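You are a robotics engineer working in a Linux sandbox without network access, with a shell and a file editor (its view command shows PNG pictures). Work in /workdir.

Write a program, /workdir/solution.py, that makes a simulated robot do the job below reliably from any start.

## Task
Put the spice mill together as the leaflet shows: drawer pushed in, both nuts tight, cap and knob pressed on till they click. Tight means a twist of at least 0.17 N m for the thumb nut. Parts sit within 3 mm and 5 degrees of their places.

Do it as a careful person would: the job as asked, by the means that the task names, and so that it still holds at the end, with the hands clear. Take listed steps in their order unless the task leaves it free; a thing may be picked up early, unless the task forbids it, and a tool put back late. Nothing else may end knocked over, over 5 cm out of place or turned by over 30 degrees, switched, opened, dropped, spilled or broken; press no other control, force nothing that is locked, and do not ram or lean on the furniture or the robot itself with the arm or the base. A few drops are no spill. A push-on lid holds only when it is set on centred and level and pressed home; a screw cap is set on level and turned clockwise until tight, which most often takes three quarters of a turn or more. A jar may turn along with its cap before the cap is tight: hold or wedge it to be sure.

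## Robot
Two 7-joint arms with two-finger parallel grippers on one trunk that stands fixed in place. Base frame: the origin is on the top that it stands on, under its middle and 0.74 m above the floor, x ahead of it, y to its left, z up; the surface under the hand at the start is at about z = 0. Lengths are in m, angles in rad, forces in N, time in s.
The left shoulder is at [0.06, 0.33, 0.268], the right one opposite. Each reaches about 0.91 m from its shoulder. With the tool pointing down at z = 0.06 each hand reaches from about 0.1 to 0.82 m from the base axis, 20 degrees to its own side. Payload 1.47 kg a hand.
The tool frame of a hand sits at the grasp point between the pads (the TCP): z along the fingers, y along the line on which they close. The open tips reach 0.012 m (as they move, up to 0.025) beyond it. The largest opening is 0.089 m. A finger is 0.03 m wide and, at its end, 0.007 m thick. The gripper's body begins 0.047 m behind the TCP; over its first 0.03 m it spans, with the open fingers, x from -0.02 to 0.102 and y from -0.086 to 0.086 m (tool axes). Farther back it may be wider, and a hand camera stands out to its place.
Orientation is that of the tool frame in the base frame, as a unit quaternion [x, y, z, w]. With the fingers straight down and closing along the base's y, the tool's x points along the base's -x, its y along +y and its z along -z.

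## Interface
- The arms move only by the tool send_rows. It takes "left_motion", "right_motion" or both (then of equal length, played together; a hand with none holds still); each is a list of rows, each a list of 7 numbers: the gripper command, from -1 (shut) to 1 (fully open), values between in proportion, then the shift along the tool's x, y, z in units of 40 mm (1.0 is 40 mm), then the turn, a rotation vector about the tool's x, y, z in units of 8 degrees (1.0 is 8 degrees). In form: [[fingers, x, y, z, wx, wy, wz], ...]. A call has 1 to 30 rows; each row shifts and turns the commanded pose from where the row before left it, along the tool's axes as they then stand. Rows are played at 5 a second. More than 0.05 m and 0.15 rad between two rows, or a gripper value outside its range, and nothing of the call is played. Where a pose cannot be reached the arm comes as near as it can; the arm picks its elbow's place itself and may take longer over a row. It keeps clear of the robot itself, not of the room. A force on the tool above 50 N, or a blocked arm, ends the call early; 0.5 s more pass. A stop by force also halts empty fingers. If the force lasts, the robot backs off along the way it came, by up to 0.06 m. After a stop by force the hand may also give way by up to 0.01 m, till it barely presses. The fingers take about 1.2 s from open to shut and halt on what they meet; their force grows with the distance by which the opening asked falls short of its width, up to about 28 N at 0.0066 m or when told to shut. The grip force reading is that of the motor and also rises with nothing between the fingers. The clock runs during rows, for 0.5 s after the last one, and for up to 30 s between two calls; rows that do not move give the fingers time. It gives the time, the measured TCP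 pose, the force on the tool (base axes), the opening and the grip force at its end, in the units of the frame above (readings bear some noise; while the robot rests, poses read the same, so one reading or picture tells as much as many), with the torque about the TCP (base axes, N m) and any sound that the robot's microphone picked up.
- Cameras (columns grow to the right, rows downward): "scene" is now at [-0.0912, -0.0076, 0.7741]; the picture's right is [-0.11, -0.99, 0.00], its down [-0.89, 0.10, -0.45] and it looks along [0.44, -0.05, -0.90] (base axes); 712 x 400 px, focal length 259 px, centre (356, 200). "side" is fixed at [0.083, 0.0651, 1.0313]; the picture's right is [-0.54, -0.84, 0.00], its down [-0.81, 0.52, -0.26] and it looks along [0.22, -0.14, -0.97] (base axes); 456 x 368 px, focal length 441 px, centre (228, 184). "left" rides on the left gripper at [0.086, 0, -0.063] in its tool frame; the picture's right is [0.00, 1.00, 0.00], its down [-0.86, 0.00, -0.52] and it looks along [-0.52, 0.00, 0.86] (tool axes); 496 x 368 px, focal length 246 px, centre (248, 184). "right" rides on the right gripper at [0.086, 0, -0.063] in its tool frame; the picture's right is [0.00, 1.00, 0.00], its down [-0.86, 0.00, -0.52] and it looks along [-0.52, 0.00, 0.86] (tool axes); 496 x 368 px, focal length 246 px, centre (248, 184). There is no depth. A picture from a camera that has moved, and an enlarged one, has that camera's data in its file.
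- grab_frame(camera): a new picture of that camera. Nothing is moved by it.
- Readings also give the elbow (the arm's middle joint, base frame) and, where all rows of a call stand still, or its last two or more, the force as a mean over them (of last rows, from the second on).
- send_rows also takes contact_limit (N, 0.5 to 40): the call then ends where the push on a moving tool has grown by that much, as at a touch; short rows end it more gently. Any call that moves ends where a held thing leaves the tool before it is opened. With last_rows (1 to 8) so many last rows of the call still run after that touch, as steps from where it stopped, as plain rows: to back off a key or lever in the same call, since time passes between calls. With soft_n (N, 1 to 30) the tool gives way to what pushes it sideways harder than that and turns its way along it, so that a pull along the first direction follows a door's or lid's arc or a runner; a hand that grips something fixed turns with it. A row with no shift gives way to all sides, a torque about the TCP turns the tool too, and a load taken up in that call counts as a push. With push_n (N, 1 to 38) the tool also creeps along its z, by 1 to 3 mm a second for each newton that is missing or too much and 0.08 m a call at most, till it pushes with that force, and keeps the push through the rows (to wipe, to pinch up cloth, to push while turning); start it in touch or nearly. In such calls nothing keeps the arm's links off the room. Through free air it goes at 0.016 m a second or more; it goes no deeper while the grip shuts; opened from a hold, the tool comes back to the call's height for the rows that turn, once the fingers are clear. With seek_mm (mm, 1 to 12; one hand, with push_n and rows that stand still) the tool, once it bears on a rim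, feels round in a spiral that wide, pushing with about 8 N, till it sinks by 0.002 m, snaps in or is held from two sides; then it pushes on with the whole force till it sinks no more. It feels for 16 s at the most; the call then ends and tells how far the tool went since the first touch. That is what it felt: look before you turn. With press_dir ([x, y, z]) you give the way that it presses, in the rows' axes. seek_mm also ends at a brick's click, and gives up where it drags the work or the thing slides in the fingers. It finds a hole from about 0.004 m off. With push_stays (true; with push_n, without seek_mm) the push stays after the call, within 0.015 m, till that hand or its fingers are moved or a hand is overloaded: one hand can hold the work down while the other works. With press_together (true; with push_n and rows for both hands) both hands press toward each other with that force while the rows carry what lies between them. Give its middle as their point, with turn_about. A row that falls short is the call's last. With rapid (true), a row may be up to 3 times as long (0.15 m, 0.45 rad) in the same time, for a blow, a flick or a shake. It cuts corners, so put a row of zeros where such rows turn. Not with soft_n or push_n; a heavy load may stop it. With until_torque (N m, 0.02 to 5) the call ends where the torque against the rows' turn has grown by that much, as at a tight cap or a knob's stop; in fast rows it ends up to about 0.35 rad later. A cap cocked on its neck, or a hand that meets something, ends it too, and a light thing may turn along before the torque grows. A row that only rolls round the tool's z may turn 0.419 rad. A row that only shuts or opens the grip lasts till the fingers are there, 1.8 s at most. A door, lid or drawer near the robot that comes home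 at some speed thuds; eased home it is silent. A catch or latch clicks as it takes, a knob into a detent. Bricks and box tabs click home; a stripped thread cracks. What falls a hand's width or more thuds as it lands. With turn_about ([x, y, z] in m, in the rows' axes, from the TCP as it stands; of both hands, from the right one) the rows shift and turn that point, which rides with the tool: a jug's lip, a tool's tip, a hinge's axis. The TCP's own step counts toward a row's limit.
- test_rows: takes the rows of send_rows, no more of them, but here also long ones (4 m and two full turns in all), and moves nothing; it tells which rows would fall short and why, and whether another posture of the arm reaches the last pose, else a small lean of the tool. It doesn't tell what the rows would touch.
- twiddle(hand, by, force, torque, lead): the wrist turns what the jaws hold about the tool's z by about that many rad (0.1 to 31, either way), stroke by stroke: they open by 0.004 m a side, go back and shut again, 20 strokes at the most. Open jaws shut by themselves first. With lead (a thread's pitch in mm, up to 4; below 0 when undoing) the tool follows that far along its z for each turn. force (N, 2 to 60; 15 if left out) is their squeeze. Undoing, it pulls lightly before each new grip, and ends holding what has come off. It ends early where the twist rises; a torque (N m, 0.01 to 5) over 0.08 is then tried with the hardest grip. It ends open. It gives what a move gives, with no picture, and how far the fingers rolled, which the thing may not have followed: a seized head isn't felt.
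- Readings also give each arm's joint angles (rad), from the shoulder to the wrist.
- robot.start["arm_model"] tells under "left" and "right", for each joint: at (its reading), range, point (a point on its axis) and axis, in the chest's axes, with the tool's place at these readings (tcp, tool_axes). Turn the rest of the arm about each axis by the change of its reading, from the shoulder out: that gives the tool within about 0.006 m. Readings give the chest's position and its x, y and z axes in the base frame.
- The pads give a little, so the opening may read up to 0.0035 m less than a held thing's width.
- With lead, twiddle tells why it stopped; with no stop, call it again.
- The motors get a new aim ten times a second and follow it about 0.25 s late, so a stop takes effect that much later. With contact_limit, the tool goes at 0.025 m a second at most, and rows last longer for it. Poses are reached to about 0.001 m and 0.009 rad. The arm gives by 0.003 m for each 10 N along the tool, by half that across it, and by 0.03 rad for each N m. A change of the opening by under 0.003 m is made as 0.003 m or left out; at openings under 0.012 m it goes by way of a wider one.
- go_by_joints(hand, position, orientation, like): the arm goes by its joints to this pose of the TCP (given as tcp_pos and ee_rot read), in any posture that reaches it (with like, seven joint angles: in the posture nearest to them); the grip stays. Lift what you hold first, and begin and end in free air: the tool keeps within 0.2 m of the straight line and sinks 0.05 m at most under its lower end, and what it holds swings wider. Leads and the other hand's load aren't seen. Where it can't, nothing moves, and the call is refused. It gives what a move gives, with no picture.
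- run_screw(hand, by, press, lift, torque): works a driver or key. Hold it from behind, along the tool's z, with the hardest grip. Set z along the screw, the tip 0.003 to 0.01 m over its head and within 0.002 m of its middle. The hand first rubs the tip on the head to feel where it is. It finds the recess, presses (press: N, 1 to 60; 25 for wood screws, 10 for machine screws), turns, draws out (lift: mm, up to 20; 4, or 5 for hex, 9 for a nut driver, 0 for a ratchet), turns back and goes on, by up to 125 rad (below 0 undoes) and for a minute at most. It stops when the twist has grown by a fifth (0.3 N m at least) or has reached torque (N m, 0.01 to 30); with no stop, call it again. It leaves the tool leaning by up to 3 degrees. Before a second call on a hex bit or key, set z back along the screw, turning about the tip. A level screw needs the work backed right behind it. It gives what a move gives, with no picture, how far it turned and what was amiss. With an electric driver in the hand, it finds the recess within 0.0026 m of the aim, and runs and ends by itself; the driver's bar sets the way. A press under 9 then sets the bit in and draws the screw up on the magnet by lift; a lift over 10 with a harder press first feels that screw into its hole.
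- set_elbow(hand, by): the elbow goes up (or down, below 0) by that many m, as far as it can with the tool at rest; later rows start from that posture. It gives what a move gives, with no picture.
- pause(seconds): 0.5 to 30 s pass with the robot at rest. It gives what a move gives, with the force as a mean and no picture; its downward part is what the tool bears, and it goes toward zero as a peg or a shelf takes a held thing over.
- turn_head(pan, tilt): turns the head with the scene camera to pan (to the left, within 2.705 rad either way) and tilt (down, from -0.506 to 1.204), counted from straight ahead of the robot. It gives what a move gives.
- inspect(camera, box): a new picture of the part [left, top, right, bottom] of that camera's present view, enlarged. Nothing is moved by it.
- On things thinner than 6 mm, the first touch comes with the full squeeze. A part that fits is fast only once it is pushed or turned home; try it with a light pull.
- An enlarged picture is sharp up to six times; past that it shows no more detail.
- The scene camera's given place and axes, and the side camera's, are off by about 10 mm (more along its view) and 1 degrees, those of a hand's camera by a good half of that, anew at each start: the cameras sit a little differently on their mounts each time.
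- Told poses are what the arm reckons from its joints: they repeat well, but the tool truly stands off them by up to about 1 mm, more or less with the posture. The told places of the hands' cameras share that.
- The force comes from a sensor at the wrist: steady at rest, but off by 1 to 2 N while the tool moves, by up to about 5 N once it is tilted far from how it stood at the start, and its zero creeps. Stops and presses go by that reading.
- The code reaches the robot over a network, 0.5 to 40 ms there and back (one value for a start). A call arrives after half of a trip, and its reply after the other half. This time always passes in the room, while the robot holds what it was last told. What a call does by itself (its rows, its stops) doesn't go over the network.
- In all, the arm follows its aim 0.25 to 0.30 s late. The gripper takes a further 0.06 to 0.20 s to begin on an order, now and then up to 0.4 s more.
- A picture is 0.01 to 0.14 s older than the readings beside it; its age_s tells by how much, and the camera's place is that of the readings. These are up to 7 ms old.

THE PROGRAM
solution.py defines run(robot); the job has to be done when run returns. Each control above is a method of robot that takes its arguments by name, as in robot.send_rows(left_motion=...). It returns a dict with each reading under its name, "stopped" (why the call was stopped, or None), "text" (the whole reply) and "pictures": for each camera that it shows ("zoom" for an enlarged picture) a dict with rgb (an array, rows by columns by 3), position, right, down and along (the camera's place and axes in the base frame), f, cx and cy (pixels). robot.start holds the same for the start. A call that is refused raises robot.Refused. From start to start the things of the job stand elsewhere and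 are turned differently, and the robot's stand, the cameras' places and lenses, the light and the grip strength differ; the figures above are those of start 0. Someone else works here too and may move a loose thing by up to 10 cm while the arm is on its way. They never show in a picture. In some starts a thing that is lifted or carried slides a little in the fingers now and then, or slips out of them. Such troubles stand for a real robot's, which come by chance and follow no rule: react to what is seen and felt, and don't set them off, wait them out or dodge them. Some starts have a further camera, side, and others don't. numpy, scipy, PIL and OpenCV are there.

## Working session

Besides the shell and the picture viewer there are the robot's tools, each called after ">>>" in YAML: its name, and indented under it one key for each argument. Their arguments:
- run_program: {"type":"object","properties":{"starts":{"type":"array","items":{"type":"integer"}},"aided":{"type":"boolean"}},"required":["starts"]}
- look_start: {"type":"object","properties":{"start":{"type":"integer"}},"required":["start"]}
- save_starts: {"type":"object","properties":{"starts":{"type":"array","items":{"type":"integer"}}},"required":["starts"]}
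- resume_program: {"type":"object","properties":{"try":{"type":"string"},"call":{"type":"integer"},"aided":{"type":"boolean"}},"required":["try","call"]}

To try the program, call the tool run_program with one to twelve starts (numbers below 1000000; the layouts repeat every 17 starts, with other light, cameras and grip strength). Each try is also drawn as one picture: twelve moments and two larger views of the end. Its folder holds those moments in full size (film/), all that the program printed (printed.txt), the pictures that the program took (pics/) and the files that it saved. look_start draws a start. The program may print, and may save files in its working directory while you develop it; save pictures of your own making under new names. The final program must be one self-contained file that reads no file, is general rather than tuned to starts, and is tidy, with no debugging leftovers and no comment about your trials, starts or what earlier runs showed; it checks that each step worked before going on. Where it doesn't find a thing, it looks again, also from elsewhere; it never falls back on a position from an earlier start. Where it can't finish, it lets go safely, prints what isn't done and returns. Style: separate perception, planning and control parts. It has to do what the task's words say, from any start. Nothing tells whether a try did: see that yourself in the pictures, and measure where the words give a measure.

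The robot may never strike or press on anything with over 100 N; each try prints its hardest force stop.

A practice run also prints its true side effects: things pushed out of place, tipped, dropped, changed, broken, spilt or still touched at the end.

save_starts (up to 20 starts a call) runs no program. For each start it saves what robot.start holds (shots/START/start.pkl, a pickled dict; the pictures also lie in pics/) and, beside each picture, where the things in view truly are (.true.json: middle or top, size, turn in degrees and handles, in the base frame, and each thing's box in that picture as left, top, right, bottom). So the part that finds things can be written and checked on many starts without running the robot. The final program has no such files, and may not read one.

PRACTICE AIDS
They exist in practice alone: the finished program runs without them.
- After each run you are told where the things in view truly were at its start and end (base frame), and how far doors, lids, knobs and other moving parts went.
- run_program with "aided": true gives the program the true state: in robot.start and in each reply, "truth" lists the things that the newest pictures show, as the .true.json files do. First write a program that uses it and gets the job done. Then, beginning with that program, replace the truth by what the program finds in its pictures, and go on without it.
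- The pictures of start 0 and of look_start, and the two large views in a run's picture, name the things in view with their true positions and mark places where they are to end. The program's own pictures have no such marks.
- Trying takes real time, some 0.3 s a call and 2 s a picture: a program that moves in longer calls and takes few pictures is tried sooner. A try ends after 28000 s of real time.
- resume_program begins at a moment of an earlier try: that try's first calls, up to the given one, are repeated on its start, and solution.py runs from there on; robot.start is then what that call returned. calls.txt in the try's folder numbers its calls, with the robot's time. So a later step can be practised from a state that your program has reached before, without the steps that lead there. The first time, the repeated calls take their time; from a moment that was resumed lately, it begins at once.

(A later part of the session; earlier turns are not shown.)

```bash
cd /workdir; cat src/b_models.py
```

```text
# ======================================================================================
# Shapes of the things on the table, in mm. Each stands on z = 0 as it does in the mill.
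# ======================================================================================
GREEN, BRASS, RED, BEECH, STEEL, WALNUT, PINE, BOARD, PAPER, ROBOT, TABLE = range(11)
BOARD_TOP, CASE_TOP = 12 * MM, 78 * MM


def case_mesh():
    stud = [(0, 77.9), (2.9, 77.9), (2.9, 90.2), (2.1, 91), (0, 91)]
    return Mesh(block((-80, 80), (-50, 50), (0, 3), GREEN),
                block((-89.6, 89.6), (-59.8, 59.8), (3, 8.9), GREEN),
                block((-82.4, -41.4), (-54.8, 54.8), (10, 68.5), WALNUT),
                block((41.4, 82.4), (-54.8, 54.8), (10, 68.5), WALNUT),
                block((-41.4, 41.4), (-54.8, -46), (48.5, 68.5), WALNUT),
                block((-41.4, 41.4), (46, 54.8), (10, 68.5), WALNUT),
                block((-30, 30), (-55.3, -54.8), (53.8, 64), BRASS),
                squared(cylinder(99, 68.5, 77.9, GREEN, bore=21.35), 99, 87.9, 58.9),
                lathe([(3.9, 51), (13.45, 51), (13.45, 58.2), (4.7, 58.2), (3.9, 57.2)], BRASS),
                *(lathe(stud, STEEL, (x, 0, 0), sides=12) for x in (-74, 74)))


def drawer_mesh():
    side = [(34.8, 0), (40, 0), (40, 88), (36, 96), (34.8, 96)]
    knob = [(0, 0), (3.3, 0), (3.3, 11), (7.1, 11.5), (10.1, 14.5), (10.1, 18.7), (7.1, 22), (0, 22.7)]
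    return Mesh(block((-46.5, 46.5), (-7.6, 0), (0, 42), WALNUT),
                prism(side, 0, 33.6, PINE), prism([(-x, y) for x, y in side[::-1]], 0, 33.6, PINE),
                block((-34.8, 34.8), (90.8, 96), (0, 33.6), PINE),
                block((-34.8, 34.8), (0, 90.8), (0, 4.4), PINE),
                lathe(knob, BRASS, (0, -7.6, 21), -EY, sides=20))


def spindle_mesh():
    body = [(0, 0), (2.5, 0), (3.7, 2), (3.7, 7.4), (17, 7.4), (8.9, 25), (5, 25), (5, 87), (0, 87)]
    return Mesh(lathe(body, STEEL, sides=24), block((-3.5, 3.5), (-3.5, 3.5), (87, 99), STEEL),
                lathe([(0, 99), (3, 99), (3, 108), (2.2, 109), (0, 109)], STEEL, sides=12))


def ring_mesh():
    return Mesh(lathe([(17.5, 0), (20.35, 0), (20.35, 15.8), (27.5, 15.8), (27.5, 24.8), (14.6, 24.8),
                       (12.7, 17)], STEEL))


def hopper_mesh():
    halves = [solid for s in (-1, 1) for solid in (
        block((s * 31, s * 68), (-10.9, 10.9), (0, 5.25), GREEN),
        cylinder(12.6, 0, 5.3, GREEN, (s * 74, 0, 0), bore=3.4, sides=20),
        block((-4.2, 4.2), (s * 10, s * 33), (34, 38.5), GREEN))]
    foot = [(29, 0), (33.8, 0), (33.8, 15.4), (23, 17), (15.9, 17), (15.9, 11), (29, 11)]
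    return Mesh(lathe(foot, GREEN), lathe([(15.9, 17), (21, 17), (38.2, 39.8), (34.7, 39.8)], BRASS),
                cylinder(11.3, 34, 51.5, GREEN, bore=5.3, sides=24), *halves)


def nut_mesh():
    return Mesh(lathe([(0, 12), (3.6, 12), (3.6, 0), (7.85, 0), (7.85, 10.2), (11.7, 10.2), (11.7, 21),
                       (10.5, 22), (0, 22)], BRASS, sides=24))


def wheel_mesh():
    return Mesh(cylinder(16.4, 0, 8, BRASS, bore=6))


def crank_mesh():
    return Mesh(squared(cylinder(11, 0, 11.8, GREEN, bore=1), 1, 3.6, 3.6),
                prism([(7, -6.8), (79, -4.9), (79, 4.9), (7, 6.8)], 0, 5.2, GREEN),
                cylinder(8.9, 0, 5.8, GREEN, (82, 0, 0), sides=24),
                lathe([(0, 5.8), (4, 5.8), (4, 24.5), (3.2, 25.5), (0, 25.5)], STEEL, (82, 0, 0), sides=16))


def cap_mesh():
    return Mesh(lathe([(0, 11), (3.3, 11), (3.6, 0), (10, 0), (10, 16), (0, 16)], RED))


def knob_mesh():
    return Mesh(lathe([(0, 18), (4.2, 18), (4.2, 0), (9.9, 0), (9.9, 19.8), (14.85, 25.2), (14.85, 34.3),
                       (13.3, 37.9), (7, 40), (0, 40)], BEECH))


def board_mesh():
    return Mesh(prism(rounded((-329.3, 329.3), (-139.6, 139.6), 11.5), 1.8, 11.9, BOARD))


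def rest_mesh():
    """The wooden rest that is fixed to the board."""
    return Mesh(cylinder(20, 0, 9.7, BEECH, bore=4.4))


def leaflet_mesh():
    """The sheet on its stand, from the middle of its lower edge."""
    points, faces, materials = prism([(0, 0), (193, 0), (193, 265)], -210, 210, PAPER)
    return Mesh((points[:, [2, 0, 1]], faces, materials))


# The robot's own parts.
WIDEST = 0.0887


def tip_reach(opening):
    """How far the finger tips stand beyond the TCP: they swing on links."""
    link, pivot = 55 * MM, 9 * MM
    return np.sqrt(link ** 2 - (opening / 2 - pivot) ** 2) - 30 * MM


def finger_boxes(opening):
    """Pads, plates and backs of the fingers in the tool's frame, as ranges of x, y and z."""
    y, tip = opening / 2 / MM, tip_reach(opening) / MM
    return [box for s in (-1, 1) for box in (
        ((-14.7, 14.7), (s * y, s * (y + 2)), (tip - 38.4, tip - 1.2)),
        ((-15.6, 15.6), (s * (y + 2), s * (y + 7)), (tip - 40.4, tip - 0.1)),
        ((-7.5, 7.5), (s * (y + 7), s * (y + 13.9)), (tip - 40.4, tip - 10)))]


def finger_mesh(opening):
    plates = [prism(rounded(xs, zs, 2.9), -max(ys), -min(ys), ROBOT) for xs, ys, zs in finger_boxes(opening)]
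    mesh = Mesh(*((points @ turn(np.pi / 2 * EX).T, *rest) for points, *rest in plates))
    mesh.creases[:] = False
    return mesh


def mast_mesh():
    return Mesh(cylinder(49, 0, 46, ROBOT, sides=12), block((-90, 58), (-32, 32), (46, 108), ROBOT),
                cylinder(19, 0, 420, ROBOT, (-3, 0, 105), axis=(-0.16, 0, 1), sides=8))


def pedestal_mesh():
    return Mesh(cylinder(64, 0, 10, ROBOT, sides=16), cylinder(47, 10, 200, ROBOT, sides=12))


class Kind:
    """A kind of thing. Its lump is the ball (middle and radius in mm) that shows best from afar.

    A kind with a floor stands level at that height; the others may lie in any way.
    """

    def __init__(self, name, mesh, lump, radius, is_round=False, floor=None):
        self.name, self.mesh, self.is_round, self.floor, self.tips = name, mesh, is_round, floor, floor is None
        self.lump, self.radius = np.array(lump) * MM, radius * MM


CUTTING_BOARD = Kind("board", board_mesh(), (0, 0, 12), 140, floor=0)
REST = Kind("rest", rest_mesh(), (0, 0, 8), 20, is_round=True, floor=BOARD_TOP)
LEAFLET = Kind("leaflet", leaflet_mesh(), (0, 96, 132), 140, floor=0)
CASE = Kind("case", case_mesh(), (0, 0, 70), 60, floor=BOARD_TOP)
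DRAWER = Kind("drawer", drawer_mesh(), (0, 44, 20), 42)
SPINDLE = Kind("spindle", spindle_mesh(), (0, 0, 15), 14, is_round=True)
RING = Kind("burr ring", ring_mesh(), (0, 0, 16), 24, is_round=True)
HOPPER = Kind("hopper", hopper_mesh(), (0, 0, 28), 34)
NUT = Kind("thumb nut", nut_mesh(), (0, 0, 14), 11, is_round=True)
WHEEL = Kind("setting wheel", wheel_mesh(), (0, 0, 4), 15, is_round=True)
CRANK = Kind("crank", crank_mesh(), (0, 0, 6), 11)
CAP = Kind("cap", cap_mesh(), (0, 0, 8), 10, is_round=True)
KNOB = Kind("knob", knob_mesh(), (0, 0, 28), 14, is_round=True)


class Thing:
    """A mesh at a pose."""

    def __init__(self, mesh, pose, kind=None):
        self.mesh, self.pose, self.kind = mesh, pose, kind

    @classmethod
    def of(cls, kind, pose):
        return cls(kind.mesh, pose, kind)

    @property
    def middle(self):
        return self.pose(self.mesh.middle)

    @property
    def corners(self):
        return self.pose(self.mesh.corners)

    @property
    def cloud(self):
        return self.pose(self.mesh.cloud)


def met_behind(eye, points, things):
    """For the rays from the eye to the points: how far behind them a thing is met, and its material."""
    rays = units(points - eye)
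    lengths, materials = np.full(len(rays), np.inf), np.full(len(rays), -1)
    for thing in things:
        met, material = thing.mesh.cast(thing.pose.local(eye), rays @ thing.pose.R)
        materials[met < lengths] = material[met < lengths]
        lengths = np.minimum(lengths, met)
    return lengths - np.linalg.norm(points - eye, axis=1), materials


def ground(points, things):
    """The height of what bears loose things under each point."""
    height = np.zeros(np.shape(points)[:-1])
    for thing in things:
        if thing.kind in (CUTTING_BOARD, REST, CASE):
            x, y = np.moveaxis((points[..., :2] - thing.pose.p[:2]) @ thing.pose.R[:2, :2], -1, 0)
            half_x, half_y, top = thing.mesh.corners.max(0)
            over = np.hypot(x, y) < half_x if thing.kind.is_round else (abs(x) < half_x) & (abs(y) < half_y)
            height = np.maximum(height, over * (thing.kind.floor + min(top, CASE_TOP)))
    return height


class Seat:
    """The place of a part in the case's frame, and the way by which it comes in from free air; in mm."""

    def __init__(self, kind, place, way, yaws=(0.0,)):
        self.kind, self.place, self.way = kind, np.array(place) * MM, np.array(way) * MM
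        self.yaws = np.arange(24) * 15 * DEG if kind.is_round else yaws


# In the leaflet's order.
SEATS = [Seat(DRAWER, (0, -54.7, 9.5), (0, -108, 0)),
         Seat(SPINDLE, (0, 0, 51), (0, 0, 35)),
         Seat(RING, (0, 0, 62), (0, 0, 106)),
         Seat(HOPPER, (0, 0, 78), (0, 0, 90), (0.0, np.pi)),
         Seat(NUT, (-74, 0, 83.7), (0, 0, 16)),
         Seat(NUT, (74, 0, 83.7), (0, 0, 16)),
         Seat(WHEEL, (0, 0, 129.5), (0, 0, 38)),
         Seat(CRANK, (0, 0, 137.5), (0, 0, 30)),
         Seat(CAP, (0, 0, 149.5), (0, 0, 18)),
         Seat(KNOB, (82, 0, 143.3), (0, 0, 28))]
CRANK_PIN = np.array([82, 0, 5.8]) * MM


class Scene:
    """Where everything is believed to be."""

    def __init__(self):
        self.fixed = [Thing(mast_mesh(), Pose())] + [Thing(pedestal_mesh(), Pose((0.06, y, 0))) for y in (0.33, -0.33)]
        self.mill, self.loose = [], []

    @property
    def case(self):
        return self.mill[0]

    @property
    def things(self):
        return self.fixed + self.mill + self.loose

    def without(self, *things):
        return [thing for thing in self.things if thing not in things]

    def first(self, kind):
        return next(thing for thing in self.things if thing.kind is kind)

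    def whole_mill(self):
        """The case with the parts on it, as one thing."""
        solids = [(self.case.pose.local(t.pose(t.mesh.points)), t.mesh.faces, t.mesh.materials) for t in self.mill]
        kind = Kind("mill", Mesh(*solids), CASE.lump / MM, CASE.radius / MM, floor=CASE.floor)
        return Thing.of(kind, self.case.pose)

    def move_mill(self, pose):
        motion = pose * self.case.pose.inverse()
        for thing in self.mill:
            thing.pose = motion * thing.pose
```

```bash
cd /workdir; cat src/c_views.py src/d_finding.py
```

```text
# ======================================================================================
# Perception: pictures, and fitting shapes to their edges
# ======================================================================================
class Camera:
    """What is known of one camera: how it sits off its told place, and its colour cast."""

    def __init__(self, shift, lean):
        self.doubt = np.repeat([shift, lean], 3)
        self.correction, self.expected, self.covariance = np.zeros(6), np.zeros(6), np.diag(self.doubt ** 2)
        self.cast = np.ones(3, np.float32)


class View:
    """A picture with its camera, and the parts of the robot that may stand in it."""

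    def __init__(self, camera, told, focal, centre, rgb, body):
        self.camera, self.told, self.focal, self.centre = camera, told, focal, centre
        self.rgb, self.body = rgb, body

    @classmethod
    def of(cls, camera, tiles, body):
        """One view from rows of enlarged pictures that adjoin."""
        rgb, first = np.vstack([np.hstack([tile["rgb"] for tile in row]) for row in tiles]), tiles[0][0]
        told = Pose(first["position"], orthonormal(np.array([first[k] for k in ("right", "down", "along")]).T))
        return cls(camera, told, float(first["f"]), np.array([first["cx"], first["cy"]]) - 0.5, rgb, body)

    @property
    def pose(self):
        return self.told * Pose().stepped(self.camera.correction)

    def project(self, points):
        seen = self.pose.local(points)
        return seen[..., :2] / np.maximum(seen[..., 2:], 1e-3) * self.focal + self.centre

    def contains(self, pixels, border=0):
        size = np.array(self.rgb.shape[1::-1])
        return ((pixels >= border) & (pixels <= size - 1 - border)).all(-1)

    def pixel_at(self, point):
        return max(self.pose.local(point)[2], 0.02) / self.focal

    def around(self, points, margin, pixel):
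        """The part of this view that shows the points, with pixels no finer than asked; or None."""
        corners = self.project((np.reshape(points, (-1, 1, 3)) + CUBE * margin * 0.7).reshape(-1, 3))
        size = np.array(self.rgb.shape[1::-1])
        low, high = (np.clip(c, 0, size).astype(int) for c in (corners.min(0), corners.max(0)))
        scale = min(1.0, self.pixel_at(np.reshape(points, (-1, 3)).mean(0)) / pixel)
        if (high - low).min() * scale < 12:
            return None
        rgb = self.rgb[low[1]:high[1], low[0]:high[0]].astype(np.float32)
        rgb = cv2.resize(rgb, None, fx=scale, fy=scale, interpolation=cv2.INTER_AREA)
        return View(self.camera, self.told, self.focal * scale, (self.centre - low + 0.5) * scale - 0.5, rgb, self.body)

    def tones(self):
        """The picture in a scale that makes edges alike in light and shade."""
        return cv2.GaussianBlur(np.sqrt(self.rgb.astype(np.float32) / 255), (0, 0), 0.8)

    def edges(self):
        """The strength of the edge at each pixel, and the direction across it."""
        gx, gy = (cv2.Sobel(self.tones, -1, *order, scale=1 / 8) for order in ((1, 0), (0, 1)))
        xx, xy, yy = dots(gx, gx), dots(gx, gy), dots(gy, gy)
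        return np.clip((np.sqrt(xx + yy) - 0.006) / 0.02, 0, 1), np.arctan2(2 * xy, xx - yy) / 2

    def near_edge(self):
        return cv2.dilate((self.edges()[0] > 0.5).astype(np.uint8), np.ones((5, 5)))

    def read(self, layer, points):
        """What a layer of the picture's size holds at the points, and which of them are in the picture."""
        pixels = np.rint(self.project(points)).astype(int)
        inside = self.contains(pixels)
        return layer[pixels[:, 1] * inside, pixels[:, 0] * inside].astype(np.float32), inside

    def meets(self, points, things):
        return met_behind(self.pose.p, points, [*things, *self.body])

    def shows(self, points, things):
        return self.contains(self.project(points), 3) & (self.meets(points, things)[0] > -1.5 * MM)

    def nearest_edges(self, points, tangents, reach):
        """Offsets in pixels to the edges next to the points, their strength, and pixels per metre of shift."""
        pixels, pose = self.project(points), self.pose
        along = self.project(points + 0.01 * tangents) - pixels
        along /= np.linalg.norm(along, axis=1, keepdims=True) + 1e-12
        across = along[:, ::-1] * [-1, 1]
        steps = np.arange(-reach - 2, reach + 3)
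        line = pixels[:, None] + across[:, None] * steps[:, None]
        profile = sum(cv2.remap(self.tones, (line + along[:, None] * aside).astype(np.float32), None,
                                cv2.INTER_LINEAR, borderMode=cv2.BORDER_REPLICATE) for aside in (-1.5, 0, 1.5)) / 3
        slope = np.linalg.norm(profile[:, 2:] - profile[:, :-2], axis=2) / 2
        peaks = (slope[:, 1:-1] >= slope[:, :-2]) & (slope[:, 1:-1] > slope[:, 2:])
        merit = peaks * np.minimum(slope[:, 1:-1], 0.04) * np.exp(-0.5 * (steps[2:-2] / (0.6 * reach)) ** 2)
        best, rows = merit.argmax(1), np.arange(len(points))
        a, b, c = (slope[rows, best + k] for k in range(3))
        offsets = steps[2:-2][best] + np.clip(0.5 * (a - c) / np.minimum(a - 2 * b + c, -1e-9), -0.5, 0.5)
        strength = np.clip((b - 0.005) / 0.015, 0, 1) * (merit.max(1) > 0)
        seen = pose.local(points)
        rates = np.c_[across, -dots(across, seen[:, :2]) / seen[:, 2]] * self.focal / seen[:, 2:]
        return offsets, strength, rates @ pose.R.T


def edge_evidence(view, thing, others, reach, count=220):
    """The thing's edges that a view shows: places, lengths, and what nearest_edges tells of them."""
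    points, tangents, lengths = thing.mesh.outline(thing.pose.local(view.pose.p), count)
    points, tangents = thing.pose(points), tangents @ thing.pose.R.T
    shown = view.shows(points, others)
    if not shown.any():
        return None
    return points[shown], lengths[shown], *view.nearest_edges(points[shown], tangents[shown], reach)


def edge_equations(view, thing, others, reach, shake):
    """Normal equations for the step of the thing's pose that brings its edges onto those in the view."""
    evidence = edge_evidence(view, thing, others, reach)
    if evidence is None:
        return np.zeros((6, 6)), np.zeros(6)
    points, lengths, offsets, strength, rates = evidence
    spread = max(0.35 * reach, 0.2 * MM / view.pixel_at(thing.middle))
    weights = strength * lengths / (6 * MM) / (1 + (offsets / spread) ** 2) ** 2 / spread ** 2
    jacobian = np.c_[rates, cross(points - thing.pose.p, rates)]
    H, b = jacobian.T @ (jacobian * weights[:, None]), jacobian.T @ (weights * offsets)
    softened = np.linalg.inv(np.eye(6) + H * np.repeat([shake, 2 * shake], 3) ** 2)
    return softened @ H, softened @ b


def stages(doubt):
    """Pixel sizes and reaches that close in on edges which are off by up to the doubt."""
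    pixels = [p * MM for p in (4, 2, 1, 0.5) if p * MM < doubt / 2]
    return [(pixel, (5, 4, 3)) for pixel in pixels] + [(0.25 * MM, (4, 3, 3, 2))]


def adjust(sightings, others, doubt, cameras=()):
    """Move things, and the given cameras on their mounts, till the edges agree with the views.

    A sighting is a thing, its views, the doubts of its pose (six numbers or a covariance) and how far
    the cameras may shake against it. Returns the covariance of the first thing's pose.
    """
    expected = [thing.pose for thing, *_ in sightings]
    doubts = [sighting[2] for sighting in sightings] + [camera.covariance for camera in cameras]
    prior = block_diag(*(np.linalg.inv(d if np.ndim(d) == 2 else np.diag(np.square(d))) for d in doubts))
    slots = np.eye(len(prior)).reshape(-1, 6, len(prior))
    for pixel, reaches in stages(doubt):
        crops = [[view.around(thing.corners, 10 * pixel + 2 * MM, pixel) for view in views]
                 for thing, views, *_ in sightings]
        for reach in reaches:
            moved = [pose.step_to(thing.pose) for pose, (thing, *_) in zip(expected, sightings)]
            H, b = prior.copy(), -prior @ np.concatenate(moved + [c.correction - c.expected for c in cameras])
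            for k, (thing, _, _, shake) in enumerate(sightings):
                for view in filter(None, crops[k]):
                    h, g = edge_equations(view, thing, [t for t in others if t is not thing], reach, shake)
                    slot = slots[k]
                    if view.camera in cameras:
                        R, arm = view.pose.R, thing.pose.p - view.pose.p
                        carried = np.block([[R, cross(R.T, arm).T], [np.zeros((3, 3)), R]])
                        slot = slot - carried @ slots[len(sightings) + cameras.index(view.camera)]
                    H, b = H + slot.T @ h @ slot, b + slot.T @ g
            steps = np.linalg.solve(H, b).reshape(-1, 6)
            for (thing, *_), step in zip(sightings, steps):
                thing.pose = thing.pose.stepped(step)
            for camera, step in zip(cameras, steps[len(sightings):]):
                camera.correction = camera.correction + step
    covariances = slots @ np.linalg.inv(H) @ slots.transpose(0, 2, 1)
    for camera, covariance in zip(cameras, covariances[len(sightings):]):
        camera.expected, camera.covariance = camera.correction, covariance
    return covariances[0]


def agreement(thing, views, others, pixel=0.5 * MM):
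    """The share of the thing's visible edges that the views bear out, and the length of these edges."""
    found = total = 0.0
    for view in filter(None, (v.around(thing.corners, 6 * MM, pixel) for v in views)):
        evidence = edge_evidence(view, thing, [t for t in others if t is not thing], 3)
        if evidence:
            _, lengths, offsets, strength, _ = evidence
            found += lengths @ (strength * np.exp(-0.5 * (offsets / 1.2) ** 2))
            total += lengths.sum()
    return found / max(total, 1e-9), total
# ======================================================================================
# Perception: finding things by their colours and edges
# ======================================================================================
# Each material from shade to gleam, and how widely its red and its yellow tint spread.
PALETTE = {
    GREEN: ((0.04, 0.04), [(8, 13, 7), (33, 43, 34), (63, 78, 68), (91, 106, 95), (128, 138, 131), (165, 168, 165)]),
    BRASS: ((0.06, 0.30), [(46, 21, 0), (87, 54, 4), (141, 102, 12), (185, 145, 35), (236, 205, 75), (255, 250, 170)]),
    RED: ((0.25, 0.10), [(51, 6, 2), (95, 12, 6), (155, 45, 38), (185, 72, 64), (215, 110, 100)]),
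    BEECH: ((0.05, 0.12), [(50, 19, 3), (85, 43, 12), (130, 77, 35), (162, 105, 64), (188, 130, 88), (215, 155, 115)]),
    STEEL: ((0.04, 0.05), [(26, 21, 14), (51, 44, 35), (77, 71, 63), (105, 101, 98), (140, 137, 136), (230, 230, 230)]),
    WALNUT: ((0.11, 0.14), [(4, 2, 1), (24, 9, 2), (48, 22, 7), (63, 33, 12), (82, 48, 22)]),
    PINE: ((0.04, 0.10), [(43, 22, 3), (70, 45, 14), (94, 68, 31), (120, 90, 49), (160, 128, 85), (204, 173, 128)]),
    BOARD: ((0.02, 0.03), [(45, 35, 21), (80, 66, 47), (112, 96, 75), (145, 126, 101), (205, 181, 149)]),
    PAPER: ((0.03, 0.04), [(125, 123, 113), (190, 188, 178), (255, 255, 250)]),
    ROBOT: ((0.05, 0.06), [(12, 11, 11), (45, 42, 44), (75, 70, 74)]),
    TABLE: ((0.06, 0.08), [(25, 12, 5), (61, 35, 17), (80, 53, 32), (104, 76, 56), (126, 99, 81), (151, 127, 112)]),
}
BOARD_TINT = np.array([1.152, 1.0, 0.798])
COLOUR_LOW, COLOUR_STEP, COLOUR_BINS = np.array([-0.7, -0.5, 2.3]), np.array([0.025, 0.025, 0.14]), (100, 110, 26)
DIRECTIONS = 8
EYES = np.array([heading(2.399963 * k) * np.sqrt(1 - z * z) + z * EZ
                 for k, z in enumerate(np.linspace(-0.998, 0.998, 400))])
TABLE_X, TABLE_Y = (-0.08, 0.70), (-0.62, 0.62)


def colour_bins(rgb):
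    r, g, b = np.moveaxis(np.log(np.maximum(rgb, 0) + 10), -1, 0)
    bins = np.rint((np.stack([r - g, g - b, g], -1) - COLOUR_LOW) / COLOUR_STEP).astype(int)
    return np.ravel_multi_index(np.moveaxis(bins, -1, 0), COLOUR_BINS, mode="clip")


@functools.cache
def colour_table():
    """For each colour and material a vote, from -1 (some other material) to 1 (this one)."""
    likely = []
    for spread, shades in PALETTE.values():
        path = np.vstack([np.linspace(a, b, 20) for a, b in zip(shades, shades[1:])])
        counts = np.bincount(colour_bins(path), minlength=np.prod(COLOUR_BINS)).reshape(COLOUR_BINS) / len(path)
        blur = np.r_[spread, 0.22] / COLOUR_STEP
        likely.append((gaussian_filter(counts, blur) + 0.2 * gaussian_filter(counts, blur + [3, 4, 1])).ravel())
    likely = np.array(likely, np.float32).T
    common = likely * [1 if m in (TABLE, BOARD) else 0 if m in (PAPER, ROBOT) else 0.25 for m in PALETTE]
    rivals = np.stack([np.delete(common, m, 1).max(1) for m in PALETTE], 1)
    return np.clip(np.log((likely + 1e-6) / (rivals + 1e-6)) / 2, -1, 1).astype(np.float32)


def colour_votes(view, rgb):
    return colour_table()[colour_bins(rgb / view.camera.cast)]


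def explains(behind, material):
    """Whether a known thing's material accounts for a vote for the other material."""
    return (behind == material) | (behind == PAPER) | (behind == ROBOT) & np.isin(material, (STEEL, GREEN, PAPER))


def balance_colours(views, board, others):
    """Learn each camera's colour cast from the board."""
    points = board.pose(board.mesh.patches(EZ, 600)[0])
    for camera in {view.camera for view in views}:
        seen = np.vstack([view.read(view.rgb, points[view.shows(points, others)])[0]
                          for view in views if view.camera is camera])
        if len(seen) > 50:
            camera.cast = (np.median((seen + 1) / (seen[:, 1:2] + 1), 0) / BOARD_TINT).astype(np.float32)


class Clues:
    """A piece of a view as layers: edges by their direction, then the votes for each material."""

    def __init__(self, view, others, slack):
        self.view = view
        strength, angle = view.edges()
        edges = strength[..., None] * np.cos(angle[..., None] - np.arange(DIRECTIONS) * np.pi / DIRECTIONS) ** 6
        if slack:
            edges = cv2.GaussianBlur(cv2.dilate(edges, np.ones((2 * slack + 1,) * 2)), (0, 0), slack)
        votes = colour_votes(view, cv2.GaussianBlur(view.rgb, (0, 0), 0.6))
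        height, width = angle.shape
        v, u = np.mgrid[1:height + 2:3, 1:width + 2:3].reshape(2, -1)
        ahead = np.c_[(np.c_[u, v] - view.centre) / view.focal, np.ones(len(u))]
        behind, material = view.meets(view.pose(ahead), others)
        depth = 1 + behind / np.linalg.norm(ahead, axis=1)
        cell = np.arange(height)[:, None] // 3 * len(set(u)) + np.arange(width) // 3
        explained = explains(material[cell, None], np.arange(len(PALETTE)))
        layers = np.dstack([edges - 0.35, np.where(explained, np.minimum(votes, 0), votes)])
        self.layers = np.pad(layers.astype(np.float32), ((1, 1), (1, 1), (0, 0)))
        self.depth = np.pad(depth[cell], 1).astype(np.float32)

    def sketch(self, thing, count):
        return sketch(thing.kind, thing.pose.local(self.view.pose.p), count)[None]

    def score(self, kind, turns, lumps, rows=None):
        """How well the thing is borne out, for each turn (first index) and each place of its lump."""
        view, centre = self.view, lumps.mean(1)
        if rows is None:
            toward = np.einsum("mi,mij->mj", view.pose.p - centre, turns)
            rows = np.array([template(kind, k) for k in (toward @ EYES.T).argmax(1)])
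        points = rows[..., :3] @ turns.transpose(0, 2, 1) + centre[:, None]
        pixels = view.project(points)
        along = view.project(points + rows[..., 3:6] @ turns.transpose(0, 2, 1)) - pixels
        direction = np.rint(np.arctan2(along[..., 0], -along[..., 1]) * DIRECTIONS / np.pi) % DIRECTIONS
        layer = np.where(rows[..., 6] < 0, direction, rows[..., 6] + DIRECTIONS).astype(np.int32)
        shifts = (view.project(lumps) - view.project(centre)[:, None]).astype(np.float32)
        height, width, count = self.layers.shape
        u, v = (np.clip(((pixels[:, None, :, k] + 1.5).astype(np.float32) + shifts[:, :, None, k]).astype(np.int32),
                        0, size - 1) for k, size in enumerate((width, height)))
        cell = v * width + u
        shown = self.depth.take(cell) > (view.pose.local(points)[:, None, :, 2] - 0.3 * kind.radius).astype(np.float32)
        return (self.layers.take(cell * count + layer[:, None]) * shown @ rows[..., 7:])[..., 0]


def sketch(kind, eye, count):
    """What the eye should see of a thing, as rows of: a point from its lump, a tangent, a material, a weight.

    Edges have the material -1. Just outside the outline, the colour that lies inside it counts against the thing.
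    """
    face, materials, areas = kind.mesh.patches(eye, count)
    edge, tangents, lengths = kind.mesh.outline(eye, 2 * count)
    aside = cross(tangents, edge - eye)
    sides = (edge + np.multiply.outer([1, -1], units(aside)) * 0.12 * kind.radius)[:, ::2]
    met = kind.mesh.cast(eye, units(sides - eye).reshape(-1, 3))[1].reshape(2, -1)
    rim = (met < 0).sum(0) == 1
    found = np.vstack([np.c_[face, 0 * face, materials, areas / kind.radius],
                       np.c_[edge, 0.1 * tangents, -np.ones(len(edge)), lengths],
                       *(np.c_[side, 0 * side, met.max(0), np.where(here < 0, -0.6, 0.6) * lengths[::2]][rim]
                         for side, here in zip(sides, met))])[:4 * count]
    rows = np.zeros((4 * count, 8), np.float32)
    rows[:len(found)] = (found - np.r_[kind.lump, np.zeros(5)]) / np.r_[np.ones(7), kind.radius]
    return rows


@functools.cache
def template(kind, eye):
    """A sparse sketch of a thing as one of the EYES sees it."""
    return sketch(kind, kind.lump + EYES[eye] * (0.3 + 2 * kind.radius), 48)


@functools.cache
def turns_of(kind, widest):
    """The ways in which a thing may lie, tilted by up to the widest angle."""
    step = max(0.3 * kind.radius / np.linalg.norm(kind.mesh.points - kind.lump, axis=1).max(), 6 * DEG)
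    spins = [0] if kind.is_round else np.linspace(0, 2 * np.pi, int(2 * np.pi / step), endpoint=False)
    lean = np.pi / 2 / np.ceil(np.pi / 2 / step) if kind.is_round else 18 * DEG
    return np.array([turn(tilt * heading(way)) @ turn(spin * EZ)
                     for tilt in np.arange(0, widest + 0.01, lean)
                     for way in np.linspace(0, 2 * np.pi, int(2 * np.pi * np.sin(tilt) / lean + 1), endpoint=False)
                     for spin in spins], np.float32)


def likely_spots(kind, views, others, count, xs=TABLE_X, ys=TABLE_Y):
    """Places where the views show the colours of the thing's lump, the best first."""
    def smooth(values, width=2):
        return gaussian_filter(values.reshape(cells.shape[:2]), width, mode="constant").ravel()

    step = kind.radius / 3.5
    cells = np.stack(np.meshgrid(np.arange(*xs, step), np.arange(*ys, step), [0.0], indexing="ij"), -1)[:, :, 0]
    cells[..., 2] = (ground(cells, others) if kind.tips else kind.floor) + kind.lump[2]
    points, total = cells.reshape(-1, 3), 0
    materials = np.unique(kind.mesh.materials[np.linalg.norm(kind.mesh.points[kind.mesh.faces].mean(1) - kind.lump,
                                                             axis=1) < 2 * kind.radius])
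    for view in views:
        rgb, inside = view.read(view.rgb, points)
        votes = np.maximum(colour_votes(view, rgb)[:, materials].max(1), -0.3) * inside
        lit = np.flatnonzero(votes > 0)
        behind, material = view.meets(points[lit], others)
        votes[lit[(behind < 0) | explains(material[:, None], materials).any(1)]] = 0
        edged = view.read(view.near_edge, points)[0] if kind.tips else np.ones(len(points))
        total = total + (smooth(votes) - 0.8 * smooth(np.maximum(votes, 0), 7)) * np.minimum(smooth(edged) / 0.3, 1)
    spots = []
    while len(spots) < count and total.max() > 0:
        spots.append(points[total.argmax()])
        total[np.linalg.norm(points[:, :2] - spots[-1][:2], axis=1) < 1.1 * kind.radius] = 0
    return spots


def clues_about(points, margin, pixel, views, others, slack):
    return [Clues(piece, others, slack) for view in views if (piece := view.around(points, margin, pixel))]


def guesses_at(kind, spot, turns, views, others, count):
    """The poses about a spot that the views bear out best, each with its score; no two alike."""
    reach = np.linalg.norm(kind.mesh.points - kind.lump, axis=1).max()
    clues = clues_about(spot, 1.3 * (reach + 0.6 * kind.radius), kind.radius / 13, views, others, 1)
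    shifts = np.array([(x, y, 0) for x in range(-3, 4) for y in range(-3, 4)]) * 0.2 * kind.radius
    feet = kind.mesh.cloud[np.linspace(0, len(kind.mesh.cloud) - 1, 120).astype(int)] - kind.lump
    best = []
    for some in np.array_split(turns, len(turns) // 100 + 1):
        lumps = np.tile(spot * [1, 1, 0] + shifts, (len(some), 1, 1))
        points = lumps[:, :, None] + (feet @ some.transpose(0, 2, 1))[:, None]
        lumps[..., 2] = (ground(points, others) - points[..., 2]).max(2) if kind.tips else spot[2]
        scores = sum((clue.score(kind, some, lumps) for clue in clues), np.zeros(lumps.shape[:2]))
        best += [(score.max(), Pose(lump[score.argmax()] - R @ kind.lump, R))
                 for score, lump, R in zip(scores, lumps, some)]
    guesses, axes = [], slice(2 if kind.is_round else 0, 3)
    for score, pose in sorted(best, key=lambda guess: -guess[0]):
        if all(dots(pose.R.T[axes], other.R.T[axes]).min() < np.cos(35 * DEG) for _, other in guesses):
            guesses.append((score, pose))
            if len(guesses) == count:
                break
    return guesses


def climb(sightings, pivot, doubt, rounds=7, tries=400):
    """The motion about the pivot, within the doubt, after which things agree best with their clues."""
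    sketches = [(thing, clue, clue.sketch(thing, 80)) for thing, clues in sightings for clue in clues]
    random, middle, spread = np.random.default_rng(0), np.zeros(6), np.eye(6)
    for _ in range(rounds):
        draws = random.multivariate_normal(middle, spread, tries)
        shifts, turns = (draws * doubt)[:, :3], Rotation.from_rotvec((draws * doubt)[:, 3:]).as_matrix()
        scores = -0.02 * dots(draws, draws)
        for thing, clue, rows in sketches:
            lumps = pivot + shifts + turns @ (thing.pose(thing.kind.lump) - pivot)
            scores += clue.score(thing.kind, turns @ thing.pose.R, lumps[:, None], rows)[:, 0]
        best = draws[np.argsort(-scores)[:tries // 16]]
        middle, spread = best.mean(0), 1.5 * np.cov(best.T)
    return Pose(pivot).stepped(middle * doubt) * Pose(-pivot)


def aim_camera(view, landmarks, others):
    """Correct a camera roughly, so that its view shows the landmarks where they are."""
    corners = np.vstack([thing.corners for thing in landmarks])
    radius = min(thing.kind.radius for thing in landmarks)
    for pixel, share in ((radius / 10, 1.0), (radius / 25, 0.5)):
        clues = clues_about(corners, 12 * pixel, pixel, [view], others, 1)
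        motion = climb([(thing, clues) for thing in landmarks], view.pose.p, view.camera.doubt * share, tries=800)
        view.camera.correction = Pose().step_to(view.told.inverse() * motion.inverse() * view.pose)


def level_doubt(shift, angle):
    """Doubts of a pose that stays level on its ground."""
    return np.array([shift, shift, 1e-5, 1e-5, 1e-5, angle])


def merit(thing, views, others):
    """The score of a fitted thing, less what it floats over or sinks into the ground."""
    kind, points = thing.kind, thing.cloud
    clues = clues_about(thing.corners, 0.3 * kind.radius, kind.radius / 30, views, others, 0)
    score = sum(clue.score(kind, thing.pose.R[None], thing.pose(kind.lump)[None, None], clue.sketch(thing, 500))[0, 0]
                for clue in clues)
    gap = abs(np.percentile(points[:, 2] - ground(points, others), 1)) if kind.tips else 0
    return score - max(gap / MM - 2, 0) * 0.3 * len(clues)


def clashes(thing, others):
    """Whether the thing's lump lies where some other thing is."""
    lump = thing.pose(thing.kind.lump)
    return any(np.linalg.norm(other.mesh.cloud - other.pose.local(lump), axis=1).min() < 0.25 * thing.kind.radius
               for other in others if other.kind and other.kind.tips)


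def settle(thing, views, others):
    """Set a fitted thing exactly level on the ground where the views bear that out as well."""
    kind, up = thing.kind, np.sign(thing.pose.R[2, 2]) * EZ
    if abs(thing.pose.R[2, 2]) > np.cos(15 * DEG):
        flat = Thing.of(kind, thing.pose.turned(turn_vector(turn_between(thing.pose.R[:, 2], up)), thing.middle))
        flat.pose = flat.pose.raised((ground(flat.cloud, others) - flat.cloud[:, 2]).max())
        adjust([(flat, views, level_doubt(2 * MM, 0.05), 0.5 * MM)], others, 2 * MM)
        if agreement(flat, views, others)[0] > agreement(thing, views, others)[0] - 0.03:
            thing.pose = flat.pose
    if kind.is_round:
        thing.pose = thing.pose * level((0, 0, 0), azimuth(thing.pose.R[2]))


def find(kind, spots, turns, views, others, count=6):
    """Fitted things of a kind at the spots, with their merit, the best first."""
    guesses = [guess for spot in spots for guess in guesses_at(kind, spot, turns, views, others, 4)]
    found = []
    for _, pose in sorted(guesses, key=lambda guess: -guess[0])[:count]:
        thing = Thing.of(kind, pose)
        doubt = np.repeat([0.3 * kind.radius, 0.2], 3) if kind.tips else level_doubt(0.4 * kind.radius, 0.1)
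        if not kind.tips:
            clues = clues_about(thing.corners, kind.radius, kind.radius / 20, views, others, 1)
            thing.pose = climb([(thing, clues)], thing.middle, doubt) * pose
        adjust([(thing, views, doubt, 0.5 * MM)], others, 0.25 * kind.radius)
        if not clashes(thing, others):
            found.append((merit(thing, views, others), thing))
    return sorted(found, key=lambda entry: -entry[0])
```

```bash
cd /workdir; cat src/e_survey.py src/k_kinematics.py src/l_room.py src/m_grasps.py
```

```text
# ======================================================================================
# Perception: the cameras' places, and the things of the job
# ======================================================================================
SEARCH_ORDER = [HOPPER, DRAWER, RING, CRANK, SPINDLE, WHEEL, NUT, CAP, KNOB]
FIXED = [1e-6] * 6


def calibrate_on_fingers(camera, sightings):
    """Correct a hand's camera by pairs of its fingers and a view of them. Returns how well they then agree."""
    before, tries = dict(vars(camera)), []
    for fingers, view in [*sightings, (None, None)]:
        vars(camera).update(before)
        if fingers:
            aim_camera(view, [fingers], [])
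        adjust([(f, [v], FIXED, 0.05 * MM) for f, v in sightings], [], 2 * MM if fingers else 6 * MM, [camera])
        tries.append((np.mean([agreement(f, [v], [], 0.25 * MM)[0] for f, v in sightings]), dict(vars(camera))))
        if tries[-1][0] > 0.8:
            break
    share, state = max(tries, key=lambda entry: entry[0])
    vars(camera).update(state)
    return share


def find_level(kind, views, others, spots=None, turns=None):
    """The best fit of a thing that stands level, or None."""
    spots = likely_spots(kind, views, others, 3) if spots is None else spots
    found = find(kind, spots, turns_of(kind, 0) if turns is None else turns, views, others, 4)
    return found[0][1] if found and agreement(found[0][1], views, others, kind.radius / 40)[0] > 0.3 else None


def find_surroundings(board, views, others):
    """The rest on the board, and the leaflet, which faces the robot from behind the board."""
    rest = find_level(REST, views, others, board.pose(np.array([(-160, 60, 20), (160, -60, 20)]) * MM))
    spots = likely_spots(LEAFLET, views, others, 2, (board.pose.p[0], 0.8), (-0.35, 0.35))
    facing = np.array([turn(yaw * DEG * EZ) for yaw in range(-120, -59, 10)])
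    return rest, find_level(LEAFLET, views, others, spots, facing)


def face_case(case, views, others):
    """Turn the fitted case round if its front is on the other side."""
    case.pose = max((case.pose.turned(angle * EZ) for angle in (0, np.pi)),
                    key=lambda pose: merit(Thing.of(CASE, pose), views, others))


def find_part(kind, views, others, thorough=False, barred=()):
    """The best fit of a loose part anywhere on the table, or None."""
    spots = [spot for spot in likely_spots(kind, views, others, 12 if thorough else 5)
             if all(norm((spot - other)[:2]) > kind.radius for other in barred)]
    widest = np.pi / 2 if kind is WHEEL else np.pi if kind.is_round or thorough else 0.4
    found = find(kind, spots, turns_of(kind, widest), views, others, 12 if thorough else 6)
    if not found:
        return None
    settle(found[0][1], views, others)
    found[0][1].merit = [round(m) for m, t in found if t is found[0][1] or norm(t.middle - found[0][1].middle) > 1.5 * kind.radius][:2]  # DEV
    return found[0][1]
# ======================================================================================
# Planning: kinematics
# ======================================================================================
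def pointing_down(camera_side, pitch=0.0):
    """Tool axes with the camera toward an azimuth; a positive pitch raises the camera."""
    return turn(camera_side * EZ) @ np.diag([1.0, -1.0, -1.0]) @ turn(pitch * EY)


class Chain:
    """The joints of one arm."""

    def __init__(self, model, chest):
        self.at, self.limits = np.array(model["at"]), np.array(model["range"])
        self.points = chest(model["point"])
        self.axes = np.array([unit(chest.R @ axis) for axis in model["axis"]])
        self.tool = chest * Pose(model["tcp"], orthonormal(np.array(model["tool_axes"]).T))
        self.skews = np.cross(np.eye(3)[None], self.axes[:, None])
        self.squares = self.skews @ self.skews

    def forward(self, joints):
        """The tool's pose, and a point on each joint's axis with that axis."""
        by = (joints - self.at)[:, None, None]
        turns = np.eye(3) + np.sin(by) * self.skews + (1 - np.cos(by)) * self.squares
        shifts = self.points - np.einsum("ijk,ik->ij", turns, self.points)
        R, p = np.eye(3), np.zeros(3)
        points, axes = np.empty((7, 3)), np.empty((7, 3))
        for i in range(7):
            points[i], axes[i] = R @ self.points[i] + p, R @ self.axes[i]
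            p, R = p + R @ shifts[i], R @ turns[i]
        return Pose(p, R) * self.tool, points, axes

    def limbs(self, joints):
        """The links from the shoulder to the gripper, each as its two ends and its radius."""
        tool, points, axes = self.forward(joints)
        shoulder = points[0] - np.sign(points[0, 1]) * 55 * MM * axes[1]
        forearm = points[4] + axes[4] * (axes[4] @ (points[3] - points[4])) * 0.75
        knees = [points[0] - 70 * MM * EZ, shoulder, points[0] + 0.7 * (points[2] - points[0]), points[3], forearm,
                 points[4], points[6] - 70 * MM * tool.R[:, 2], tool([0, 0, -0.13])]
        return list(zip(knees, knees[1:], np.array([56, 56, 58, 58, 52, 52, 45]) * MM))

    def follow(self, pose, joints, swivel=None, margin=0.14):
        """Joint angles near the given ones that reach the pose, or None."""
        weights = np.array([1, 1, 1, 0.3, 0.3, 0.3])
        low, high = self.limits[:, 0] + margin, self.limits[:, 1] - margin
        for count in range(40):
            tool, points, axes = self.forward(joints)
            error = np.r_[pose.p - tool.p, cv2.Rodrigues(pose.R @ tool.R.T)[0].ravel()] * weights
            jacobian = np.hstack([cross(axes, tool.p - points), axes]).T * weights[:, None]
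            inverse = jacobian.T @ np.linalg.inv(jacobian @ jacobian.T + 1e-5 * np.eye(6))
            step = inverse @ error
            if swivel is not None and count < 25:
                step += (np.eye(7) - inverse @ jacobian)[2] * (swivel - joints[2])
            moved = np.clip(joints + step * min(1, 0.4 / max(np.abs(step).max(), 1e-9)), low, high)
            joints, change = moved, np.abs(moved - joints).max()
            if change < 2e-3:
                break
        return joints if norm(error) < 1.5 * MM else None

    def solve(self, pose):
        """Joint angles with the elbow up and the wrist least twisted that reach the pose, or None."""
        wrist = pose.p - 0.15 * pose.R[:, 2] - self.points[0]
        if norm(wrist) > 0.77:
            return None
        found = []
        for twist, bend in ((0, 1.2), (1.4, 1.4), (-1.4, 1.4), (0, -0.6))[:1 if pose.R[2, 2] < -0.85 else 4]:
            seed = np.array([azimuth(wrist) * self.axes[0, 2], -0.2, 0, 2.1, twist, bend, 0])
            tool, _, axes = self.forward(seed)
            side = turn_between(pose.R[:, 2], tool.R[:, 2]) @ pose.R[:, 0]
            seed[6] = np.clip(np.arctan2(cross(tool.R[:, 0], side) @ axes[6], tool.R[:, 0] @ side), -2.8, 2.8)
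            found.append(self.follow(pose, seed, swivel=0.0))
        return min((q for q in found if q is not None), key=lambda q: abs(q[2]) + abs(q[4]), default=None)

    def body(self, joints):
        """Things that stand for the arm's links."""
        return [Thing(Mesh(cylinder(radius / MM, -0.6 * radius / MM, (norm(end - start) + 0.6 * radius) / MM, ROBOT, sides=8)),
                      Pose(start, turn_between(EZ, end - start + 1e-9 * EZ))) for start, end, radius in self.limbs(joints)]
# ======================================================================================
# Planning: room for the hand and the arm
# ======================================================================================
class Boxes:
    """A hand as boxes in the tool's frame: six for the fingers, then its body, and last what it holds."""

    def __init__(self, opening, load=None):
        half, tip = opening / 2 / MM, tip_reach(opening) / MM
        body = [((-16, 16), (s * half, s * (half + 24)), (-47, tip - 40)) for s in (-1, 1)]
        body += [((-20, 20), (-50 - 0.82 * half, 50 + 0.82 * half), (-110, -47)), ((-37, 37), (-50, 50), (-170, -70)),
                 ((20, 102), (-28, 28), (-100, -47)), ((-55, -20), (-35, 35), (-125, -85))]
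        if load is not None:
            body.append(np.c_[load.cloud.min(0), load.cloud.max(0)] / MM)
        self.ranges = np.sort(np.array(finger_boxes(opening) + body, float)) * MM
        self.middles, self.halves = self.ranges.mean(2), np.ptp(self.ranges, axis=2) / 2
        self.corners = self.middles[:, None] + CUBE * self.halves[:, None]
        self.needs = np.where(np.arange(len(self.ranges)) < 6, 1 * MM, 3 * MM)

    def gap(self, tool, points, enough=20 * MM):
        """How far the points are from the boxes, beyond what these need."""
        points = tool.local(points)
        low, high = self.ranges[:, :, 0].min(0) - enough, self.ranges[:, :, 1].max(0) + enough
        points = points[((points > low) & (points < high)).all(1)].T
        gaps = functools.reduce(np.maximum, (abs(points[k] - self.middles[:, k, None]) - self.halves[:, k, None]
                                             for k in range(3)))
        return min(enough, (gaps.min(1, initial=1) - self.needs).min())

    def body(self, tool):
        """A thing that stands for the gripper's body."""
        return Thing(Mesh(*(block(*box / MM, ROBOT) for box in self.ranges[6:12])), tool)


@functools.lru_cache(256)
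def empty_hand(opening):
    return Boxes(opening)


class Room:
    """The things that a hand must keep clear of."""

    def __init__(self, things):
        self.boards = [thing for thing in things if thing.kind is CUTTING_BOARD]
        self.points = np.vstack([thing.cloud for thing in things if thing.kind is not CUTTING_BOARD])
        self.tree = cKDTree(self.points)

    def for_hand(self, tool, boxes):
        """The room that the hand has to spare; below zero it collides. The tips may go close to the ground."""
        corners = tool(boxes.corners)
        heights = (corners[..., 2] - ground(corners, self.boards)).min(1)
        if heights[:6].min() < 0.6 * MM or heights[6:].min() < 4 * MM:
            return -1.0
        return min(heights[6:].min() - 4 * MM, boxes.gap(tool, self.points))

    def for_arm(self, chain, joints):
        """The room that the links from the elbow on have to spare."""
        balls = np.vstack([np.linspace(np.r_[start, radius], np.r_[end, radius], 6)
                           for start, end, radius in chain.limbs(joints)[3:]])
        gaps = np.minimum(self.tree.query(balls[:, :3], distance_upper_bound=0.1)[0], balls[:, 2] - BOARD_TOP)
        return (gaps - balls[:, 3]).min() - 5 * MM


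def swept_gap(sweep, points):
    """The least gap between the points and a sweep, which is a list of tool poses with their boxes."""
    return min((boxes.gap(tool, points) for tool, boxes in sweep), default=np.inf)
# ======================================================================================
# Planning: where parts can be held
# ======================================================================================
class Handle:
    """An upright patch on which the pads may bear, in mm. The fingers close across it at each of its yaws."""

    def __init__(self, width, zs, xs=(0, 0), at=(0, 0, 0), yaws=range(0, 360, 15), cost=0.0):
        self.width, self.at, self.yaws, self.cost = width * MM, np.array(at) * MM, np.array(yaws) * DEG, cost
        self.patch = np.array([(x, 0, z) for x in np.linspace(*xs, 5) for z in np.linspace(*zs, 25)]) * MM

    def holds(self):
        """Tool poses, before the yaw, in which the pads cover enough of the patch; each with its cost."""
        middle = self.patch.mean(0)
        for R in (pointing_down(0, pitch * DEG) for pitch in range(-180, 180, 15)):
            x, _, z = ((self.patch - middle) @ R).T
            for tips in np.arange(z.max() + 7 * MM, z.min() + 4.9 * MM, -max(1.5 * MM, np.ptp(z) / 10)):
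                for aside in np.array([0, 5, -5, 9, -9]) * MM:
                    held = (abs(x - aside) < 13.5 * MM) & (z < tips - 1.4 * MM) & (z > tips - 37 * MM)
                    extent = np.hypot(np.ptp(x[held]), np.ptp(z[held])) if held.any() else 0
                    if extent > 4 * MM:
                        cost = (max(0, 1 - extent / (14 * MM)) + abs(aside) / (40 * MM)
                                + np.hypot(x[held].mean(), z[held].mean()) / (60 * MM))
                        yield Pose(middle + R @ [aside, 0, tips - tip_reach(self.width)], R), self.cost + cost


HANDLES = {
    DRAWER: [Handle(80, (14, 33), xs=(6, 30), yaws=(90,)), Handle(80, (14, 33), xs=(-30, -6), yaws=(270,))],
    SPINDLE: [Handle(10, (50, 86))],
    RING: [Handle(55, (16.5, 24.5)), Handle(40.7, (0.5, 15), cost=0.5)],
    HOPPER: [Handle(22.6, (40, 51.5)), Handle(67.6, (0.5, 15), cost=1)],
    NUT: [Handle(23.4, (10.5, 21)), Handle(15.7, (0.5, 10), cost=0.7)],
    WHEEL: [Handle(32.8, (0.5, 7.8))],
    CRANK: [Handle(22, (0.5, 11.5)), Handle(8, (8, 24), at=(82, 0, 0), cost=2)],
    CAP: [Handle(20, (0.5, 15.5))],
    KNOB: [Handle(29.7, (25.5, 34)), Handle(19.8, (1, 19))],
}


class Grasp:
    """The tool's pose in a part's frame. Grasps of one family differ only by a spin that does not show."""

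    def __init__(self, pose, width, family=None):
        self.pose, self.width, self.family = pose, width, family


@functools.lru_cache(2)
def grasp_table(kind):
    """All grasps of a kind, as arrays of places, turns, widths, costs and families."""
    rows = []
    for handle in HANDLES[kind]:
        spins = [level(handle.at, yaw) for yaw in handle.yaws]
        for pose, cost in handle.holds():
            first = len(rows)
            rows += [(spin(pose.p), spin.R @ pose.R, handle.width, cost, first + k * (not kind.is_round))
                     for k, spin in enumerate(spins)]
    return [np.array(column) for column in zip(*rows)]


def safe_tilt(kind):
    """How far a part may lean as it is let go, and still rock onto its foot."""
    foot = kind.mesh.points[kind.mesh.points[:, 2] < 0.1 * MM]
    return min(0.5 * np.arctan2(np.ptp(foot[:, :2], axis=0).min() / 2, kind.mesh.middle[2]), 20 * DEG)
```

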